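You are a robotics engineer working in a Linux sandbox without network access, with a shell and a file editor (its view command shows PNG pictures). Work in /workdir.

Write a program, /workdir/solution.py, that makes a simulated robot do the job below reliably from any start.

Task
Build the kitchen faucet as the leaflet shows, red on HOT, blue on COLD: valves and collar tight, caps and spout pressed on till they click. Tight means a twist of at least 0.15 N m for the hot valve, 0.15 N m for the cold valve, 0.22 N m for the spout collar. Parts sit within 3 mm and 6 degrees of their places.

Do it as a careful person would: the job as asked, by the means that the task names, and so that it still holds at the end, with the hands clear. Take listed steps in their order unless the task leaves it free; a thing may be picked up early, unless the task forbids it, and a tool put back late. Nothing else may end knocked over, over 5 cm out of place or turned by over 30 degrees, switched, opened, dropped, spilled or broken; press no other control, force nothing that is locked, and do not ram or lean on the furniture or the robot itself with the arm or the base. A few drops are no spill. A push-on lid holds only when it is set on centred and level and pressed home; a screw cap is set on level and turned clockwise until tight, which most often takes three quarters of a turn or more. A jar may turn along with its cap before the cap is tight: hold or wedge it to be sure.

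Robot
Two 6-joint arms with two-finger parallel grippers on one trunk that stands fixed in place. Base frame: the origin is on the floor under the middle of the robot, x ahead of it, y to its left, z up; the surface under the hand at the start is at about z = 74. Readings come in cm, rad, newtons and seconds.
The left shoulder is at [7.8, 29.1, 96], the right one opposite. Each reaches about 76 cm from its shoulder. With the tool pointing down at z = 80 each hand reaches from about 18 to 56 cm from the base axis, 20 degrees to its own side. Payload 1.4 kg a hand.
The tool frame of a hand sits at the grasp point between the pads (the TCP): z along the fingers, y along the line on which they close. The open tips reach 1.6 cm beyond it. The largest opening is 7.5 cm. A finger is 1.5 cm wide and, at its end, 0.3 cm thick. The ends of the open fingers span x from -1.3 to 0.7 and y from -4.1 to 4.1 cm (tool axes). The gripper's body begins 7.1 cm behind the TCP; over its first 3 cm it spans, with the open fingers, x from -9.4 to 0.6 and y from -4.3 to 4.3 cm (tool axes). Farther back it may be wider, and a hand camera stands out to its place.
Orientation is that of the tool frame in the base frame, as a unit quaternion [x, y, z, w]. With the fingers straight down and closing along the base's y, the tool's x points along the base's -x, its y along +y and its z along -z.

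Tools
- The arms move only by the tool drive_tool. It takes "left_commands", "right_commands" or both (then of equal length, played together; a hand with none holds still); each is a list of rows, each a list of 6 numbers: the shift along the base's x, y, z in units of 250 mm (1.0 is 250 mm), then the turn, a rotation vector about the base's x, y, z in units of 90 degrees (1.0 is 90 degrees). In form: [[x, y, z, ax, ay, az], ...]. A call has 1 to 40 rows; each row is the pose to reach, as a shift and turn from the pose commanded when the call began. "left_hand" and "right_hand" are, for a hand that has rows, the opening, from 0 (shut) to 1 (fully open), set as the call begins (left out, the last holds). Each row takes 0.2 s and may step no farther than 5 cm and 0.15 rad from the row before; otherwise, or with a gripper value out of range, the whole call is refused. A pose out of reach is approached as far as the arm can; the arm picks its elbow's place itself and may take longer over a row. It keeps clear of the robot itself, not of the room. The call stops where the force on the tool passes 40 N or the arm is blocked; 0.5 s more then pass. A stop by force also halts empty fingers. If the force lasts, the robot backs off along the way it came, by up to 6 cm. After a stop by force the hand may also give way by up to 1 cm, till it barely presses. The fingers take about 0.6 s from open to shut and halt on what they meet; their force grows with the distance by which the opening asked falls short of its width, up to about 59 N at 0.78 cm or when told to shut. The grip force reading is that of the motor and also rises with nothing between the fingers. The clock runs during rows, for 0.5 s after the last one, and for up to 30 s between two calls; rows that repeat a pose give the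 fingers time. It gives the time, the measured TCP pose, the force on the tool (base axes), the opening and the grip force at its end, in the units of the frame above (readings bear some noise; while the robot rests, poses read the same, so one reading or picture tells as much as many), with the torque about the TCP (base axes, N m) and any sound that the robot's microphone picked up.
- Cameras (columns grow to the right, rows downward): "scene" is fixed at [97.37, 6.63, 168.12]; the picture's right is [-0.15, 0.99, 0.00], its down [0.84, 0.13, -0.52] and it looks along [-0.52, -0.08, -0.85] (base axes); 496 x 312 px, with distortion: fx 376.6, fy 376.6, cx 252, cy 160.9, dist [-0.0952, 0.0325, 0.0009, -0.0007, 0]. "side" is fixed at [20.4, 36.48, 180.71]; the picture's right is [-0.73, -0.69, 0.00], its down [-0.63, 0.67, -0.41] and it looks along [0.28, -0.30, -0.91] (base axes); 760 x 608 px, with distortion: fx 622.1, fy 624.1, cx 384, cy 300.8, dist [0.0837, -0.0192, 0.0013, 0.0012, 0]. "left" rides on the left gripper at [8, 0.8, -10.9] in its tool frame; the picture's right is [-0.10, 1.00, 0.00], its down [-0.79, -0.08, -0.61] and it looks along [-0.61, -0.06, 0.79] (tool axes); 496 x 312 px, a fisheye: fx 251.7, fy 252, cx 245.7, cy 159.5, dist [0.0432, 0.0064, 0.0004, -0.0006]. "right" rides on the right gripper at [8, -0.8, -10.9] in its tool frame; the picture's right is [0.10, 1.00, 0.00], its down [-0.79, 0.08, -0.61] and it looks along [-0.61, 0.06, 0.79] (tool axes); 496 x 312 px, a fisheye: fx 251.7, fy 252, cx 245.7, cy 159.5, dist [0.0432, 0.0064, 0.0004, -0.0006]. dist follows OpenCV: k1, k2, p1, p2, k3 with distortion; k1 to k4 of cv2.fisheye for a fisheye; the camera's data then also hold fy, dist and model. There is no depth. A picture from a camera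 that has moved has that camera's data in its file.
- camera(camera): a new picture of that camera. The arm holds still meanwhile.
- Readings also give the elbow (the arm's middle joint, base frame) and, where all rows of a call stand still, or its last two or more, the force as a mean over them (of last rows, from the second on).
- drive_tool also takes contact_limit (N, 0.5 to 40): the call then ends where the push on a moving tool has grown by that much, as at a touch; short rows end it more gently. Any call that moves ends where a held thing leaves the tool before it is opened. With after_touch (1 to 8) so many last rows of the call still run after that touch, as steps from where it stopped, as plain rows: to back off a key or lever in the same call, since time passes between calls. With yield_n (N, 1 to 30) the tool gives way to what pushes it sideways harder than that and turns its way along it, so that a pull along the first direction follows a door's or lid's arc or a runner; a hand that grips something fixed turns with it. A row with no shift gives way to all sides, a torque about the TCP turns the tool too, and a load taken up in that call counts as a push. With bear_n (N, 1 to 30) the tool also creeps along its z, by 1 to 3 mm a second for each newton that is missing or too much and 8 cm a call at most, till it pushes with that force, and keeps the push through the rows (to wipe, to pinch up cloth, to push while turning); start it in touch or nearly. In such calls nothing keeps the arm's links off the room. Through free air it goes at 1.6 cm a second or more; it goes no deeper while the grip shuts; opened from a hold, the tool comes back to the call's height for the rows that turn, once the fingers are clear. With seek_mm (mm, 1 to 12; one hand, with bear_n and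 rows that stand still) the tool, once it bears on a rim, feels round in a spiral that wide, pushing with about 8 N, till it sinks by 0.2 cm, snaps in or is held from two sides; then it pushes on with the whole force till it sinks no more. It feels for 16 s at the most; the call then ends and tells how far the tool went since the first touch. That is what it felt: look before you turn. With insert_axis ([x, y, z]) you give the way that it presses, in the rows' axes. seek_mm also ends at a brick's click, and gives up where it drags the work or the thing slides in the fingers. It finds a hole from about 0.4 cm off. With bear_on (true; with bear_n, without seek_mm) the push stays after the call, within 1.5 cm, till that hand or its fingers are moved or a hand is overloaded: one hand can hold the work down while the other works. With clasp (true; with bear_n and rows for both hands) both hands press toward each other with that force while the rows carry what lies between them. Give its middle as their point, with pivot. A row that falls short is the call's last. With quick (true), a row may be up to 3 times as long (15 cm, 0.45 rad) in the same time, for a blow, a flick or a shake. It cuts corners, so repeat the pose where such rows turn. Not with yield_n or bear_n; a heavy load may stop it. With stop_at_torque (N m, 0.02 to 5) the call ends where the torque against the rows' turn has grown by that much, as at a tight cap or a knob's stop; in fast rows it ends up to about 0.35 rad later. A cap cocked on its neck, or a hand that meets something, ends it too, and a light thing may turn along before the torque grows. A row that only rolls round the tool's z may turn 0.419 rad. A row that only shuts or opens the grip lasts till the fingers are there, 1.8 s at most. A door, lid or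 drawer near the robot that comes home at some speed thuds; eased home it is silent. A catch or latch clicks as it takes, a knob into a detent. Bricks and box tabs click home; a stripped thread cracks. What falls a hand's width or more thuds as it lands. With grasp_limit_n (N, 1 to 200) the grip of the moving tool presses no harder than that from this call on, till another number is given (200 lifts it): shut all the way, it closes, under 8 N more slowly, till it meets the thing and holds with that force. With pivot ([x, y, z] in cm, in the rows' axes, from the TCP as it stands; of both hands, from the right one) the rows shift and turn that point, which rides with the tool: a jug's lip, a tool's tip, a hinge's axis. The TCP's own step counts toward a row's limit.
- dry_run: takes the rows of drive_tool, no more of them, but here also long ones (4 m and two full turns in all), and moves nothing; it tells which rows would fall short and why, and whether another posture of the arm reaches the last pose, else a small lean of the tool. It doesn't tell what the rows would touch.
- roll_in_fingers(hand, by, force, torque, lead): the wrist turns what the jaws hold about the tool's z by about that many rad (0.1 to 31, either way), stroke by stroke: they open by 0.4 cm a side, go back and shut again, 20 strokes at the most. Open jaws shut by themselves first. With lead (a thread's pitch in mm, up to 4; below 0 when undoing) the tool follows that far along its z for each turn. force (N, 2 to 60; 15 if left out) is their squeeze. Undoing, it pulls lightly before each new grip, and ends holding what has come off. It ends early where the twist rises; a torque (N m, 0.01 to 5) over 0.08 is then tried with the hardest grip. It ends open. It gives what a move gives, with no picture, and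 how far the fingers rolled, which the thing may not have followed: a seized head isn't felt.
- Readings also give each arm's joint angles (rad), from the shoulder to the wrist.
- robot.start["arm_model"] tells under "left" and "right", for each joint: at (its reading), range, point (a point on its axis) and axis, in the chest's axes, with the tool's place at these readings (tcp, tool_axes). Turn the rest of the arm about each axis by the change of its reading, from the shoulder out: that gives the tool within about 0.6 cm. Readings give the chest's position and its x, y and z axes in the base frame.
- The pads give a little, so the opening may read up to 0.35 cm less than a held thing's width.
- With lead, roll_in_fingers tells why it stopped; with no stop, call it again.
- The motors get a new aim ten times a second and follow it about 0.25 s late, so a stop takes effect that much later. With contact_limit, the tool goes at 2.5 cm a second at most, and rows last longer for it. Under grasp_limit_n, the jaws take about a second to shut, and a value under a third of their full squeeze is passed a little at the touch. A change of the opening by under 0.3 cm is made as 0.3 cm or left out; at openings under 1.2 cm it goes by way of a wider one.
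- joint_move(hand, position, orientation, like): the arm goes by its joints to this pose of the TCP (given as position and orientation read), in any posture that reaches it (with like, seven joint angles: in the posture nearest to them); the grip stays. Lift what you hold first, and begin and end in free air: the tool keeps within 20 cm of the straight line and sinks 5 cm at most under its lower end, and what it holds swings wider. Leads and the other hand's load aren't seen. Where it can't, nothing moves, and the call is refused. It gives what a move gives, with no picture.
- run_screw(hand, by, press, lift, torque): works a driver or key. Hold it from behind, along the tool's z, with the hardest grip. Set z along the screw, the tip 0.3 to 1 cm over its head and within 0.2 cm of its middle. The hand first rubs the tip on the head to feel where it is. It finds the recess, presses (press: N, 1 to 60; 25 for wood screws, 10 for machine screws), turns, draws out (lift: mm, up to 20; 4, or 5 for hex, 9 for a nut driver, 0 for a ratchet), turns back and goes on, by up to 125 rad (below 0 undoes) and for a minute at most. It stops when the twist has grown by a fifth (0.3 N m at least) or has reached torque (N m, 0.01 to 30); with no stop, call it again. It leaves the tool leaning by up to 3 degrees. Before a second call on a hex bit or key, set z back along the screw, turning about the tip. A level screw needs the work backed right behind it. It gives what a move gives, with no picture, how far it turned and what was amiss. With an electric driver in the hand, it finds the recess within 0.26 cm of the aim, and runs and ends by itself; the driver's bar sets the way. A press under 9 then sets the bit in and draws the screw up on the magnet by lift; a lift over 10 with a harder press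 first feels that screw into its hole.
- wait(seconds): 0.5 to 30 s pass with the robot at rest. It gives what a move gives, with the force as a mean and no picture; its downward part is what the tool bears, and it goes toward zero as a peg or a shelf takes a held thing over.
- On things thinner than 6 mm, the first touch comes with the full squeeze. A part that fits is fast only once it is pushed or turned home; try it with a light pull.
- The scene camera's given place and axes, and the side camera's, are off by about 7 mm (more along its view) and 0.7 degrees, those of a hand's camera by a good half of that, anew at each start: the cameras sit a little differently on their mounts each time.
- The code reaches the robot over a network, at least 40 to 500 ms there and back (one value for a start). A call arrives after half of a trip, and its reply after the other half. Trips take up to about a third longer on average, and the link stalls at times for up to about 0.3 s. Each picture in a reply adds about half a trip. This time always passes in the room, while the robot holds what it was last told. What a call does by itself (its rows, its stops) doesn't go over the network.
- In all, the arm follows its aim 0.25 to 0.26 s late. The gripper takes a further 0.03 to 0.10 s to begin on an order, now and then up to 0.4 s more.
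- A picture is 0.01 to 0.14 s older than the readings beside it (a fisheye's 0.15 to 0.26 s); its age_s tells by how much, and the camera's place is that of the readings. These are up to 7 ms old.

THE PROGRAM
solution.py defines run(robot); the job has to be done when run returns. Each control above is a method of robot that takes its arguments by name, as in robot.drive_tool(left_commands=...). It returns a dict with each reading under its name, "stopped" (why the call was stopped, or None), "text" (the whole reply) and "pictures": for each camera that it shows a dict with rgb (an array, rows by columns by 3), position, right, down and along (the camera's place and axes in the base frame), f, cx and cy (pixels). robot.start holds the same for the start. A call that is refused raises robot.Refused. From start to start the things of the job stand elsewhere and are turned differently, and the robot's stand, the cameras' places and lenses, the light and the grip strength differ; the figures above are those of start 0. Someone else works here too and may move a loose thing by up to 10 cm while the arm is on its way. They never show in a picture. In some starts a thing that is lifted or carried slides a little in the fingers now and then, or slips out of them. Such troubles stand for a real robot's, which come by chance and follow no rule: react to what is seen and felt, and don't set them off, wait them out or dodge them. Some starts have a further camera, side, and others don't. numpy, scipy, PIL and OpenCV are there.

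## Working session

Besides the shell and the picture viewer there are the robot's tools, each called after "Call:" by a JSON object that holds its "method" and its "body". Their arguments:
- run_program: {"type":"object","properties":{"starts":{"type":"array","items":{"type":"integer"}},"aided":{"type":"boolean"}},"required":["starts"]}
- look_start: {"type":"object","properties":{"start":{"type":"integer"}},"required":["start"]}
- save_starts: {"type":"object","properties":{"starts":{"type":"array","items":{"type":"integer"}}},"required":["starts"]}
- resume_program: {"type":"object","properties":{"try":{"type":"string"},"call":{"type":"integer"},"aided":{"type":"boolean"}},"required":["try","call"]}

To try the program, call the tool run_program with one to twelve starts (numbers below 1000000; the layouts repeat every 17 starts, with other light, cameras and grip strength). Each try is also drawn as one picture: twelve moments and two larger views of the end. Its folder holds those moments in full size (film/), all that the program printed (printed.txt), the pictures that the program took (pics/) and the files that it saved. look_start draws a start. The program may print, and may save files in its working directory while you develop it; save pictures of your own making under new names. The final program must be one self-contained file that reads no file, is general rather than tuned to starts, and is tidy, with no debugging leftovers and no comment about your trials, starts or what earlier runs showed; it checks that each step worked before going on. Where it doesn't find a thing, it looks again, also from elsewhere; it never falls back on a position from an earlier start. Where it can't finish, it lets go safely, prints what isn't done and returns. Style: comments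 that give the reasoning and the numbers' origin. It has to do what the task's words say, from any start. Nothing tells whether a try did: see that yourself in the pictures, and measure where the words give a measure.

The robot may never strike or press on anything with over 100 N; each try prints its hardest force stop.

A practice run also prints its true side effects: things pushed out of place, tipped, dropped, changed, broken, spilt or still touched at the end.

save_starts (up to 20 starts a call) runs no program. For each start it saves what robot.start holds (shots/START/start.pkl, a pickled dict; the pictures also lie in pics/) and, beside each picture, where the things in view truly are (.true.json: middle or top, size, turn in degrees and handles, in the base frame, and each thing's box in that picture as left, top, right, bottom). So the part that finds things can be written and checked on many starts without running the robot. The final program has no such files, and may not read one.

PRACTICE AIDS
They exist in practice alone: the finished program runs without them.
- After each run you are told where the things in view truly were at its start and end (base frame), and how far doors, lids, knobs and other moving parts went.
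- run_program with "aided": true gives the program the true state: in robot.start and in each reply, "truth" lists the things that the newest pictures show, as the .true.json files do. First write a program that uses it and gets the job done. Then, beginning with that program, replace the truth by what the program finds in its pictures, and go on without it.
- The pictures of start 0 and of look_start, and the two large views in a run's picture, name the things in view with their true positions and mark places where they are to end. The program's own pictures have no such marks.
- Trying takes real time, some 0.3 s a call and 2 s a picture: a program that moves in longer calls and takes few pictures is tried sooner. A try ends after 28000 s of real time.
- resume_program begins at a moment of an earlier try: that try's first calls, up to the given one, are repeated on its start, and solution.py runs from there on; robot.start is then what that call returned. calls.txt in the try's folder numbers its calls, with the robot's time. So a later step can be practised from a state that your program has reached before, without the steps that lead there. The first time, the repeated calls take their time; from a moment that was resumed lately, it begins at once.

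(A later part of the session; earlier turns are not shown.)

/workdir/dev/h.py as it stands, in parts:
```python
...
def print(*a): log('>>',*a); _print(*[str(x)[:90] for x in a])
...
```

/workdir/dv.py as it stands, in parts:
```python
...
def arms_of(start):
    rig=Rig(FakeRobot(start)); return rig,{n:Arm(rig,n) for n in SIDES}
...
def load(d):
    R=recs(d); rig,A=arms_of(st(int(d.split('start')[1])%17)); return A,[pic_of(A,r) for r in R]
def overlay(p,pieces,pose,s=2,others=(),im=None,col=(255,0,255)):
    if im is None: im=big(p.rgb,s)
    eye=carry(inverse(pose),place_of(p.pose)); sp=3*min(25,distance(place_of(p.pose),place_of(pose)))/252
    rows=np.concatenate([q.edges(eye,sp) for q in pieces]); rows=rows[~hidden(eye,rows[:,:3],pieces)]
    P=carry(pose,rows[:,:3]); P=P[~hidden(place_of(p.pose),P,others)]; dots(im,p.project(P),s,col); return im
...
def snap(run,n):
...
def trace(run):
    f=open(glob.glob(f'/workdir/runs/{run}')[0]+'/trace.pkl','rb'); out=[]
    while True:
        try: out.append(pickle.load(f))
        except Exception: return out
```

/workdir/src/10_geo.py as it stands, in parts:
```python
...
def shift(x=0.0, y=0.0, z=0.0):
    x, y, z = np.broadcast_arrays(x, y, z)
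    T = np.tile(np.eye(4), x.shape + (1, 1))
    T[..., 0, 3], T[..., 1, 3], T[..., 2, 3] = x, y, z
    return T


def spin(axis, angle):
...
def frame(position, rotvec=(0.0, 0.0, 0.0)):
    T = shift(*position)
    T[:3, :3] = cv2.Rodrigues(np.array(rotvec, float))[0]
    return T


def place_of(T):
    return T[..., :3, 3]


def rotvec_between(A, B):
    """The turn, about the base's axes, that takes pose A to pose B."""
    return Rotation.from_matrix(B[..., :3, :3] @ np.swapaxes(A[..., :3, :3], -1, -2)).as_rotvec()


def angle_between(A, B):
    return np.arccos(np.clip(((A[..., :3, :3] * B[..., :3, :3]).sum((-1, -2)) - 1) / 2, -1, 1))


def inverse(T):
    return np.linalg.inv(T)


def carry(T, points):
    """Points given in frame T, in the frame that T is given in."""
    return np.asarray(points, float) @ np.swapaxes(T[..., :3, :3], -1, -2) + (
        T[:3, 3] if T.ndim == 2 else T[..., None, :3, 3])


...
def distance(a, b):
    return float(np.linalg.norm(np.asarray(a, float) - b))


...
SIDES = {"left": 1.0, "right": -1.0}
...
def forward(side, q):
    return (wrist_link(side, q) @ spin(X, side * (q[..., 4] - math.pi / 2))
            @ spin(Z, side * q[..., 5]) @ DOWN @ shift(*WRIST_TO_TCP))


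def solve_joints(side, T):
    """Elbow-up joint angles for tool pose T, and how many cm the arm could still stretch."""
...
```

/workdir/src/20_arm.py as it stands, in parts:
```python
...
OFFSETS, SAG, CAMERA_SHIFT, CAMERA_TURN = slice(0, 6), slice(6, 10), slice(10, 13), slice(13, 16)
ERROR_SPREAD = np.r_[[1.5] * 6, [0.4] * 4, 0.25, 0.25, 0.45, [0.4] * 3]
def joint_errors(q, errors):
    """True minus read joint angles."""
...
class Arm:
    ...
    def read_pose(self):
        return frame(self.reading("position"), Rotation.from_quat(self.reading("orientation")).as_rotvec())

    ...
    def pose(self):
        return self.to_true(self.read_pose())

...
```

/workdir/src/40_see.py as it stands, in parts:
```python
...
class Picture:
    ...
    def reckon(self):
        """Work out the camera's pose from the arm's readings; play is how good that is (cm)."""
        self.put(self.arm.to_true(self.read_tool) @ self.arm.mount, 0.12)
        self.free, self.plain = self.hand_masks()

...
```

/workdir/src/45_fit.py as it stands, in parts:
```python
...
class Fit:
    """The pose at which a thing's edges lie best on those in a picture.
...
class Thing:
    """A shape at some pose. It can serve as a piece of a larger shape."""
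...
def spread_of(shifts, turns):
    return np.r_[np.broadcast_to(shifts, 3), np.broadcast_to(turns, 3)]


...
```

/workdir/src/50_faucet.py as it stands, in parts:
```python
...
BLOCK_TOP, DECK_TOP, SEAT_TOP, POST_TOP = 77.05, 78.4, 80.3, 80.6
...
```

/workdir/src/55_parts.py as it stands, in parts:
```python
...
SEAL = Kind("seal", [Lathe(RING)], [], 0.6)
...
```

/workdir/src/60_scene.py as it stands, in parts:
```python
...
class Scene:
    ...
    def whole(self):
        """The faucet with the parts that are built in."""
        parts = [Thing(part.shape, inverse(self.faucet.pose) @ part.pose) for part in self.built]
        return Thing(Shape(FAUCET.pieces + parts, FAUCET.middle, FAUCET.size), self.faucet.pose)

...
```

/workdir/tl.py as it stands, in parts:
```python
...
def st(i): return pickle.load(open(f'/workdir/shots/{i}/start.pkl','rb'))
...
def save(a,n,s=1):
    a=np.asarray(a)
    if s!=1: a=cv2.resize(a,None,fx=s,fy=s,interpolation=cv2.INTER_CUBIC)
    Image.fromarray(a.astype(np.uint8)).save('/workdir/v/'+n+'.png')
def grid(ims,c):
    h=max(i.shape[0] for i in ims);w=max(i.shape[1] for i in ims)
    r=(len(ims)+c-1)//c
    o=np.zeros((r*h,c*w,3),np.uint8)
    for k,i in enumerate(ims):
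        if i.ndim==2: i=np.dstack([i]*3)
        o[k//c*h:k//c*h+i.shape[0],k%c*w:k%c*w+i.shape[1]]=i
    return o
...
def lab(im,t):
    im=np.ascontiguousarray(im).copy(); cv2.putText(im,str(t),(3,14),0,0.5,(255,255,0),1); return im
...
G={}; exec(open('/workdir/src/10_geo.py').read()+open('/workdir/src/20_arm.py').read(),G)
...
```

View /workdir/v/s2.png

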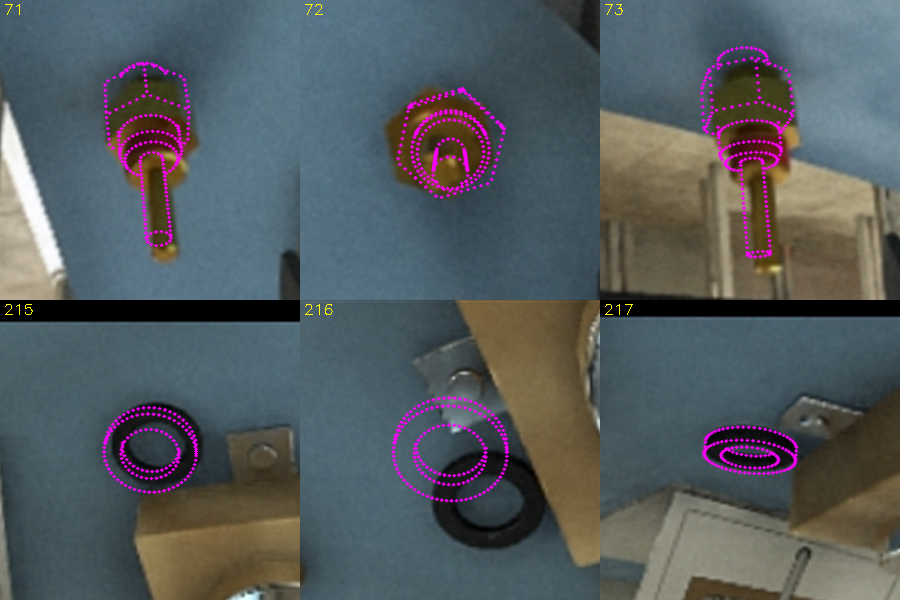

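```bash
cd /workdir; python3 - <<'E'
from dv import *
D=[]
for k in (1,2,3,4):
    rig,A=arms_of(st(k))
    for f in sorted(glob.glob(f'runs/023_start{k}/snap*.pkl')):
        r=pickle.load(open(f,'rb')); a=A[r['cam']]; rig.readings=r['r']; c=r['pic']
        axes=np.array([c['right'],c['down'],c['along']],float).T; C=frame(c['position'],Rotation.from_matrix(axes).as_rotvec()); E=a.read_pose()@a.given_mount
        D.append((k,r['n'],distance(place_of(C),place_of(E)),math.degrees(angle_between(C,E)),c.get('age_s',0)))
D=np.array(D); print(np.percentile(D[:,2],[50,90,99,100]),np.percentile(D[:,3],[50,90,99,100])); print(D[D[:,2]>.12]); print(D[(D[:,0]==1)&(abs(D[:,1]-216)<2)])
print(c.keys(),c['right'],c['position'],r['r']['left_orientation'])
p=snap('023_start1',216); print(p.r['right_joint angles'],p.r['right_force'],p.r['right_ft_torque'],solve_joints(-1,p.read_tool)[0],p.arm.errors)
for t in trace('023_start1'):
    if abs(t['n']-p.call)<3: print(t['n'],place_of(t['aim']),place_of(t['read']),rotvec_between(t['aim'],t['read']),t['f'],t['t'],t['q'])
E
```

```text
[0.07 0.16 0.23 0.27] [0.13 0.2  0.32 0.6 ]
[[  1.    21.     0.17   0.06   0.2 ]
 [  1.    23.     0.17   0.11   0.19]
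 [  1.    29.     0.26   0.21   0.19]
 [  1.    30.     0.23   0.2    0.2 ]
 [  1.    32.     0.14   0.18   0.19]
 [  1.    34.     0.2    0.24   0.21]
 [  1.    43.     0.18   0.11   0.21]
 [  1.    47.     0.22   0.09   0.21]
 [  1.    63.     0.17   0.15   0.22]
 [  1.    65.     0.16   0.15   0.19]
 [  1.    67.     0.18   0.21   0.19]
 [  1.    71.     0.18   0.18   0.2 ]
 [  1.    72.     0.13   0.17   0.21]
 [  1.    73.     0.27   0.17   0.2 ]
 [  1.    77.     0.17   0.14   0.19]
 [  1.    79.     0.22   0.23   0.19]
 [  1.    88.     0.18   0.2    0.2 ]
 [  1.    89.     0.18   0.16   0.19]
 [  1.    91.     0.18   0.19   0.19]
 [  1.    93.     0.2    0.11   0.21]
 [  1.    96.     0.16   0.22   0.2 ]
 [  1.   107.     0.13   0.15   0.19]
 [  1.   109.     0.15   0.17   0.21]
 [  1.   113.     0.13   0.09   0.2 ]
 [  1.   115.     0.16   0.09   0.21]
 [  1.   117.     0.12   0.19   0.21]
 [  1.   128.     0.16   0.11   0.21]
 [  1.   130.     0.16   0.13   0.2 ]
 [  1.   132.     0.16   0.12   0.2 ]
 [  1.   149.     0.18   0.16   0.21]
 [  1.   151.     0.19   0.1    0.19]
 [  1.   153.     0.18   0.08   0.2 ]
 [  1.   156.     0.18   0.17   0.2 ]
 [  1.   179.     0.13   0.16   0.2 ]
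 [  1.   180.     0.17   0.23   0.21]
 [  1.   181.     0.18   0.07   0.19]
 [  1.   184.     0.14   0.07   0.21]
 [  1.   190.     0.19   0.14   0.21]
 [  1.   191.     0.16   0.15   0.2 ]
 [  1.   193.     0.17   0.22   0.19]
 [  1.   202.     0.16   0.11   0.21]
 [  1.   203.     0.24   0.23   0.2 ]
 [  1.   208.     0.26   0.6    0.19]
 [  1.   228.     0.12   0.08   0.2 ]
 [  2.     5.     0.19   0.15   0.21]
 [  2.     6.     0.13   0.05   0.19]
 [  2.    21.     0.17   0.15   0.21]
 [  2.    22.     0.15   0.05   0.21]
 [  2.    28.     0.14   0.04   0.19]
 [  2.    29.     0.12   0.04   0.2 ]
 [  2.    42.     0.16   0.15   0.19]
 [  2.    44.     0.16   0.06   0.2 ]
 [  2.    46.     0.18   0.11   0.2 ]
 [  2.    77.     0.24   0.12   0.22]
 [  2.    78.     0.14   0.13   0.21]
 [  2.    81.     0.12   0.11   0.2 ]
 [  2.    91.     0.22   0.14   0.21]
 [  2.    93.     0.23   0.05   0.21]
 [  2.    94.     0.23   0.18   0.19]
 [  3.     1.     0.14   0.15   0.22]
 [  3.     2.     0.16   0.07   0.22]
 [  3.    14.     0.23   0.2    0.23]
 [  3.    16.     0.23   0.18   0.23]
 [  3.    18.     0.2    0.12   0.24]
 [  3.    45.     0.13   0.1    0.22]
 [  3.    46.     0.12   0.15   0.22]
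 [  3.    49.     0.2    0.17   0.24]
 [  3.    52.     0.2    0.12   0.22]
 [  3.    55.     0.18   0.25   0.23]
 [  3.    57.     0.13   0.14   0.22]
 [  3.    60.     0.14   0.15   0.24]
 [  3.    64.     0.22   0.08   0.21]
 [  3.    65.     0.21   0.22   0.22]
 [  3.   107.     0.16   0.16   0.22]
 [  3.   110.     0.2    0.12   0.23]
 [  3.   112.     0.21   0.1    0.21]
 [  3.   113.     0.14   0.12   0.21]
 [  3.   114.     0.16   0.19   0.23]
 [  4.     5.     0.12   0.12   0.17]
 [  4.     9.     0.12   0.08   0.17]
 [  4.    14.     0.13   0.18   0.21]
 [  4.    17.     0.14   0.06   0.21]
 [  4.    24.     0.12   0.09   0.18]
 [  4.    25.     0.13   0.08   0.17]
 [  4.    27.     0.12   0.07   0.17]
 [  4.    30.     0.13   0.04   0.18]
 [  4.    36.     0.12   0.04   0.17]
 [  4.    43.     0.13   0.16   0.16]
 [  4.    48.     0.17   0.12   0.22]
 [  4.    52.     0.13   0.03   0.21]
 [  4.    55.     0.14   0.13   0.23]
 [  4.    62.     0.14   0.08   0.17]
 [  4.    71.     0.12   0.12   0.16]
 [  4.    73.     0.14   0.14   0.2 ]
 [  4.    77.     0.15   0.15   0.21]
 [  4.    85.     0.14   0.21   0.21]
 [  4.    94.     0.16   0.16   0.22]
 [  4.    98.     0.13   0.19   0.21]
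 [  4.   105.     0.16   0.1    0.2 ]
 [  4.   111.     0.17   0.11   0.22]
 [  4.   115.     0.13   0.1    0.23]
 [  4.   122.     0.15   0.03   0.21]
 [  4.   124.     0.14   0.12   0.22]
 [  4.   128.     0.19   0.3    0.22]
 [  4.   139.     0.14   0.19   0.21]
 [  4.   140.     0.15   0.13   0.22]]
[[  1.   215.     0.03   0.2    0.21]
 [  1.   216.     0.06   0.16   0.22]
 [  1.   217.     0.07   0.13   0.22]]
dict_keys(['position', 'right', 'down', 'along', 'f', 'cx', 'cy', 'fy', 'dist', 'model', 'age_s', 'rgb']) [-0.99  0.17 -0.04] [33.12 19.96 89.69] [-0.681, 0.728, 0.023, 0.067]
[0.284, 1.009, 0.0, 0.92, 1.08, 1.798, 0.728] [-3.7, -0.7, 0.3] [0.02, 0.01, 0.01] [0.28 1.01 0.91 1.08 1.8  0.73] [ 2.44 -0.16 -1.58 -3.04 -0.77  2.72  0.6   0.06  0.38  0.14 -0.19 -0.27 -0.17 -0.38  0.34  0.56]
870 [ 53.76 -17.05  82.18] [ 53.63 -16.99  82.64] [-0.02 -0.01  0.02] [-3.7, -0.7, 0.3] [0.02, 0.01, 0.01] [0.284, 1.009, 0.0, 0.92, 1.08, 1.798, 0.728]
872 [ 43.91 -18.87  81.5 ] [ 43.96 -19.09  82.17] [-0.01 -0.02 -0.  ] [0.3, -0.7, 0.6] [0.0, 0.02, -0.02] [0.305, 0.274, 0.0, 2.485, -0.497, 1.623, -0.035]
```

```bash
cd /workdir; cat > dev/t9.py <<'E'
from dv import *
run=sys.argv[1]; T={t['n']:t for t in trace(run)}; out=[]
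for n in range(39,400):
    try: p=snap(run,n)
    except FileNotFoundError: break
    if p.tag not in('inspect','search','take') or p.call-1 not in T or T[p.call-1]['arm']!=p.arm.name: continue
    f=Fit(p.S.whole(),p,shift(*p.S.faucet.middle),spread_of(.9,.04))
    if f.support<.4 or f.count<120: continue
    C=p.S.faucet.pose@inverse(f.pose)@p.pose; t=T[p.call-1]
    tgt=carry(p.pose,[0,0,20]); e=carry(C,[0,0,20])-tgt
    c=pickle.load(open(glob.glob(f'runs/{run}')[0]+f'/snap{n:04d}.pkl','rb'))['pic']; dp=np.array(c['position'])-place_of(p.read_tool@p.arm.given_mount)
    out.append((np.linalg.norm(e),n,p.arm.name,e,np.degrees(rotvec_between(p.pose,C)),np.array(t['q'])[[0,1,3,4,5,6]],dp,f.support))
print(run,len(out),np.percentile([o[0] for o in out],[25,50,75,90]))
for o in sorted(out,key=lambda o:-o[0])[:9]: print(f'{o[0]:.2f}',*o[1:-1],f'{o[-1]:.2f}')
E
export OMP_NUM_THREADS=1; (PYTHONPATH=$PYTHONPATH:/workdir python3 dev/t9.py 023_start1 > v/o1.txt 2>&1 & PYTHONPATH=$PYTHONPATH:/workdir python3 dev/t9.py 023_start2 > v/o2.txt 2>&1; wait); cat v/o1.txt v/o2.txt
```

```text
023_start1 54 [0.24 0.32 0.45 0.89]
1.55 168 right [ 0.97  0.45 -1.13] [ 0.73 -1.14  0.49] [-0.14 -0.06  2.29  0.94  1.59 -0.01] [ 0.01 -0.06  0.02] 0.42
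1.49 214 right [ 0.77  1.22 -0.37] [ 0.65 -1.01  0.71] [-0.59  0.15  2.09  0.66  1.16 -0.98] [-0.04 -0.04  0.05] 0.45
1.21 172 right [-0.63 -0.48 -0.92] [-0.22 -0.03  0.14] [ 0.42  0.62  1.38  1.06  1.58 -0.03] [-0.03 -0.01  0.  ] 0.40
1.19 145 right [-0.56 -0.93 -0.48] [-0.52 -2.35  0.17] [ 1.02  0.72  1.5   0.86  1.5  -0.57] [-0.09  0.03  0.05] 0.48
0.94 108 left [ 0.91 -0.2  -0.13] [-1.02  0.53 -1.2 ] [0.09 0.08 2.48 0.02 1.59 0.08] [-0.05  0.01 -0.02] 0.51
0.92 164 right [ 0.27  0.69 -0.55] [-0.   -1.58 -0.17] [-0.1   0.09  2.13  0.84  1.61  0.17] [ 0.01 -0.01  0.01] 0.43
0.81 146 right [ 0.45 -0.38 -0.56] [-0.14  0.05  0.07] [0.93 0.68 1.55 0.98 1.85 1.52] [ 0.05 -0.03  0.03] 0.41
0.80 147 right [ 0.28 -0.69 -0.28] [-0.91 -0.06 -0.48] [ 0.94  0.6   1.78  0.57  1.57 -0.1 ] [-0.03 -0.02  0.03] 0.42
0.76 189 left [ 0.71 -0.23 -0.15] [-0.22 -0.14 -0.14] [-0.14  0.26  2.12  0.68  1.57  0.07] [-0.02 -0.03 -0.01] 0.42
023_start2 35 [0.14 0.18 0.24 0.38]
0.51 67 right [0.47 0.18 0.08] [-0.17 -0.22  0.32] [-0.21 -0.09  2.16  1.37  1.52  0.1 ] [ 0.02 -0.03  0.01] 0.50
0.49 106 right [ 0.47 -0.06 -0.13] [0.45 0.   0.  ] [-0.33 -0.1   2.2   1.35  1.51  0.18] [ 0.03 -0.03  0.01] 0.58
0.43 107 right [-0.15  0.11  0.39] [-0.54 -0.06  0.14] [ 0.08  0.45  1.81  0.87  1.53 -0.5 ] [-0.02 -0.05 -0.02] 0.42
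0.38 108 right [-0.07  0.29  0.24] [-0.38 -0.59  0.44] [ 0.03  0.97  0.95  1.1   1.09 -1.28] [ 0.   -0.04  0.02] 0.48
0.36 112 right [ 0.36  0.01 -0.03] [ 0.14 -0.12  0.02] [-0.34 -0.1   2.19  1.3   1.47  0.18] [ 0.03 -0.03  0.03] 0.60
0.36 54 right [0.22 0.1  0.27] [0.17 0.31 0.17] [-0.4  -0.16  2.35  0.93  1.55 -0.31] [-0.05 -0.02  0.  ] 0.50
0.33 81 left [ 0.09  0.04 -0.32] [-1.23 -0.18 -0.1 ] [0.34 0.37 1.95 0.76 1.57 0.03] [-0.12  0.    0.01] 0.56
0.31 53 right [-0.   -0.01  0.31] [-0.05  0.08 -0.28] [ 0.03  0.51  1.54  1.18  1.56 -0.15] [-0.02 -0.05  0.03] 0.50
0.24 111 right [-0.21  0.11 -0.02] [-0.47 -0.82  0.13] [ 0.56  0.76  1.25  1.11  1.46 -0.72] [ 0.01 -0.05 -0.03] 0.60
```

```bash
cd /workdir; cat > dev/t9.py <<'E'
from dv import *
run=sys.argv[1]; TR=trace(run); out=[]; S=snap(run,45).S
for n in range(1,400):
    try: p=snap(run,n)
    except FileNotFoundError: break
    a=p.arm; L=snap(run,45).A[a.name]; a.errors=L.errors; p.reckon(); W=p.S.whole() if p.S is not None and n>40 else S.faucet
    mine=[t for t in TR if t['arm']==a.name and t['n']<p.call]
    if not mine or a.held is not None and p.tag!='measure': continue
    if out and any(o['call']==mine[-1]['n'] for o in out): continue
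    f=max((Fit(W,p,shift(*S.faucet.middle),spread_of(s,s/20)) for s in (.4,1.2)),key=lambda f:f.support)
    if f.support<.42 or f.count<100: continue
    out.append(dict(n=n,call=mine[-1]['n'],arm=a.name,tag=p.tag,tool=p.read_tool,seen=inverse(p.pose)@f.pose,doubt=f.doubt,sup=f.support,count=f.count,last=mine[-1],F=S.faucet.pose,err=L.errors,mount=a.given_mount,tips=L.fingertips))
pickle.dump(out,open(f'v/cal_{run}.pkl','wb')); print(len(out))
E
export OMP_NUM_THREADS=1; (PYTHONPATH=$PYTHONPATH:/workdir python3 dev/t9.py 023_start1 > v/o1.txt 2>&1 & PYTHONPATH=$PYTHONPATH:/workdir python3 dev/t9.py 023_start2 > v/o2.txt 2>&1; wait); cat v/o1.txt v/o2.txt
cat > dev/t10.py <<'E'
from dv import *
for run in sys.argv[1:]:
  O=pickle.load(open(f'v/cal_{run}.pkl','rb'))
  for name in SIDES:
    D=[o for o in O if o['arm']==name]; side=SIDES[name]; M=shift(0,0,DECK_TOP)
    q=solve_joints(side,np.array([o['tool'] for o in D]))[0]; seen=np.array([o['seen']@M for o in D]); F=D[0]['F']@M
    qa=solve_joints(side,np.array([o['last']['aim'] for o in D]))[0]; lag=qa-q
    sc=np.linalg.inv(np.linalg.cholesky([o['doubt'] for o in D]))
    def err(v,mode):
        e=v[:16]*ERROR_SPREAD; dq=joint_errors(q,e); x=v[19:]
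        if mode==1: dq=dq+np.radians(x[:6]*.3)*np.tanh(lag/.002)
        if mode==2: dq=dq+x[:6]*.3*lag
        if mode==3: dq=dq+np.radians(.5*(x[:6]*np.sin(q)+x[6:12]*np.cos(q)))
        if mode==4: dq=dq+np.radians(.5*(x[:6]*np.sin(2*q)+x[6:12]*np.cos(2*q)))
        found=forward(side,q+dq)@D[0]['mount']@frame(e[CAMERA_SHIFT],np.radians(e[CAMERA_TURN]))@seen; E=F@shift(*v[16:18])@spin(Z,v[18]/30)
        return np.c_[place_of(found)-place_of(E),rotvec_between(E,found)]
    v0=np.r_[D[0]['err']/ERROR_SPREAD,np.zeros(15)]; r=err(v0,0); print(run,name,len(D),'as is',np.percentile(np.linalg.norm(r[:,:3],axis=1),[50,75,90]),D[0]['err'])
    for mode in range(5):
        s=least_squares(lambda v:np.r_[np.einsum('nij,nj->ni',sc,err(v,mode)).ravel(),v[:16],v[16:19]*.3,v[19:]],v0,loss='soft_l1',f_scale=2); r=err(s.x,mode)
        print('  ',mode,round(s.cost),np.percentile(np.linalg.norm(r[:,:3],axis=1),[50,75,90]),s.x[:16]*ERROR_SPREAD if mode==0 else s.x[19:31 if mode>2 else 25],s.x[16:19])
E
PYTHONPATH=$PYTHONPATH:/workdir python3 dev/t10.py 023_start1 023_start2
```

```text
105
70
023_start1 left 53 as is [0.21 0.31 0.43] [-2.82 -0.54  0.45  1.72  0.69 -2.12  0.16  0.16  0.38  0.18 -0.09  0.25  0.33 -0.27  0.14  0.22]
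   0 170 [0.14 0.25 0.39] [-0.26 -1.03  0.1   1.81  0.43 -1.75  0.64  0.29  1.02  0.87 -0.19  0.21  0.42 -0.55  0.32  0.62] [-1.35 -2.02 -1.22]
   1 167 [0.13 0.25 0.36] [ 0.02 -0.24 -0.24 -0.02 -0.11  0.02] [-1.35 -2.01 -1.23]
   2 168 [0.12 0.24 0.37] [-0.08 -0.38 -0.14 -0.   -0.06  0.06] [-1.34 -2.01 -1.22]
   3 165 [0.14 0.23 0.39] [ 0.02  0.46  0.38 -0.6  -0.61  0.15  0.03 -0.39  0.52  0.58  1.35  0.03] [-1.42 -2.02 -1.24]
   4 163 [0.14 0.22 0.38] [ 0.02  0.25  0.11 -0.15  1.22  0.21  0.04 -0.47 -0.17  0.27  0.49 -0.01] [-1.4  -2.05 -1.24]
023_start1 right 52 as is [0.22 0.44 0.62] [ 2.44 -0.16 -1.58 -3.04 -0.77  2.72  0.6   0.06  0.38  0.14 -0.19 -0.27 -0.17 -0.38  0.34  0.56]
   0 270 [0.22 0.4  0.62] [ 0.98 -1.63  0.16 -3.95 -0.71  3.    0.96  0.08  0.99  0.43 -0.05 -0.29 -0.1  -0.57  0.23  0.47] [ 0.55 -1.18 -0.98]
   1 265 [0.21 0.38 0.61] [-0.21 -0.05  0.03 -0.08 -0.3  -0.11] [ 0.64 -1.27 -1.04]
   2 260 [0.22 0.39 0.61] [-1.04 -0.27 -0.22 -0.36 -0.84 -0.47] [ 0.67 -1.32 -1.07]
   3 250 [0.2  0.36 0.63] [-0.64  0.44  0.12 -1.91 -0.27 -0.16 -0.55  1.25  1.9   1.23  0.37  0.12] [ 0.61 -1.38 -1.11]
   4 247 [0.2  0.37 0.63] [-0.38  1.16  0.9  -0.28  0.38 -0.06 -0.1   0.41  0.32  1.45  0.28  0.05] [ 0.5  -1.18 -1.01]
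023_start2 left 27 as is [0.11 0.18 0.22] [-0.52 -0.08 -0.8   0.66  0.43  0.19  0.23  0.06  0.48 -0.05  0.05 -0.16  0.58 -0.45 -0.09 -0.14]
   0 39 [0.11 0.17 0.24] [-0.05 -0.09 -0.6   0.26  0.51  0.25  0.3   0.17  0.38 -0.06  0.06 -0.01  0.41 -0.38 -0.1  -0.14] [-0.26 -0.23 -0.22]
   1 37 [0.11 0.16 0.25] [-0.06 -0.18 -0.1   0.   -0.01 -0.22] [-0.23 -0.21 -0.22]
   2 38 [0.11 0.16 0.25] [-0.31 -0.48 -0.25 -0.06 -0.01 -0.39] [-0.24 -0.22 -0.22]
   3 38 [0.11 0.17 0.23] [-0.03  0.03  0.23 -0.25 -0.01 -0.04  0.23  0.05  0.3  -0.24 -0.16  0.08] [-0.28 -0.25 -0.24]
   4 37 [0.11 0.16 0.23] [ 0.07 -0.06  0.2  -0.24 -0.17 -0.03  0.12 -0.04 -0.17 -0.02  0.27  0.02] [-0.26 -0.23 -0.22]
023_start2 right 43 as is [0.15 0.21 0.38] [ 0.74 -0.36 -0.7  -1.03  0.73  0.88  0.34  0.05  0.51 -0.13 -0.26 -0.32  0.1  -0.43 -0.32 -0.13]
   0 89 [0.16 0.21 0.28] [ 0.38 -0.28 -0.77 -1.78  0.73  0.84  0.38  0.64  0.36 -0.36 -0.09 -0.06 -0.15 -0.3  -0.44 -0.17] [ 0.12 -0.17 -0.2 ]
   1 86 [0.15 0.2  0.28] [-0.13 -0.12  0.05  0.04 -0.06  0.01] [ 0.12 -0.18 -0.19]
   2 87 [0.16 0.22 0.26] [-0.   -0.07  0.07  0.06  0.06  0.08] [ 0.11 -0.16 -0.18]
   3 84 [0.15 0.22 0.26] [ 0.17 -0.33  0.81 -0.15 -0.15  0.02  0.59 -0.34  0.44 -0.07 -0.62 -0.27] [ 0.03 -0.09 -0.08]
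   4 82 [0.14 0.2  0.26] [ 0.1  -0.24  0.21 -0.09 -0.6   0.04  0.18 -0.31 -0.56  0.03  0.55 -0.12] [ 0.12 -0.21 -0.18]
```

```bash
cd /workdir; python3 - <<'E'
from dv import *
ims=[]
for n in (215,216,226,227):
    p=snap('023_start1',n); W=p.S.whole(); im=overlay(p,W.shape.pieces,W.pose,s=1.3)
    seal=Thing(SEAL,p.G@shift(52.3,-17.2,74)); ims.append(lab(overlay(p,SEAL.pieces,seal.pose,s=1.3,im=im,col=(0,255,0)),str(n)))
save(grid(ims,2),'s')
for t in trace('023_start1'):
    if t['n'] in(868,870,872,895,897): print(t['n'],t['rows'],t['clock'],solve_joints(-1,t['a0'])[0],solve_joints(-1,t['aim'])[0],solve_joints(-1,t['read'])[0])
E
sed -n 866,874p runs/023_start1/calls.txt
```

```text
868 17 1504.0 [-0.6   0.19  2.08  0.66  1.18 -0.97] [ 0.25  0.85  1.07  1.15  1.35 -1.05] [ 0.25  0.82  1.1   1.13  1.33 -1.05]
870 17 1508.5 [ 0.25  0.85  1.07  1.15  1.35 -1.05] [0.28 1.03 0.9  1.09 1.78 0.74] [0.28 1.01 0.91 1.08 1.8  0.73]
872 13 1512.3 [0.28 1.03 0.9  1.09 1.78 0.74] [ 0.31  0.3   2.48 -0.5   1.61 -0.03] [ 0.31  0.27  2.49 -0.5   1.62 -0.04]
895 14 1554.6 [ 0.23  0.63  1.4   0.87  1.36 -0.66] [0.28 1.02 0.93 1.07 1.78 0.74] [0.28 1.04 0.89 1.1  1.78 0.73]
897 15 1558.9 [0.28 1.02 0.93 1.07 1.78 0.74] [ 0.07  0.61  1.86  0.21  0.92 -0.87] [ 0.07  0.61  1.85  0.22  0.92 -0.85]
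866 1496.9 s drive_tool
867 1497.0 s camera
868 1504.0 s drive_tool
869 1504.2 s camera
870 1508.5 s drive_tool
871 1508.7 s camera
872 1512.3 s drive_tool
873 1512.5 s camera
874 1515.1 s drive_tool
```

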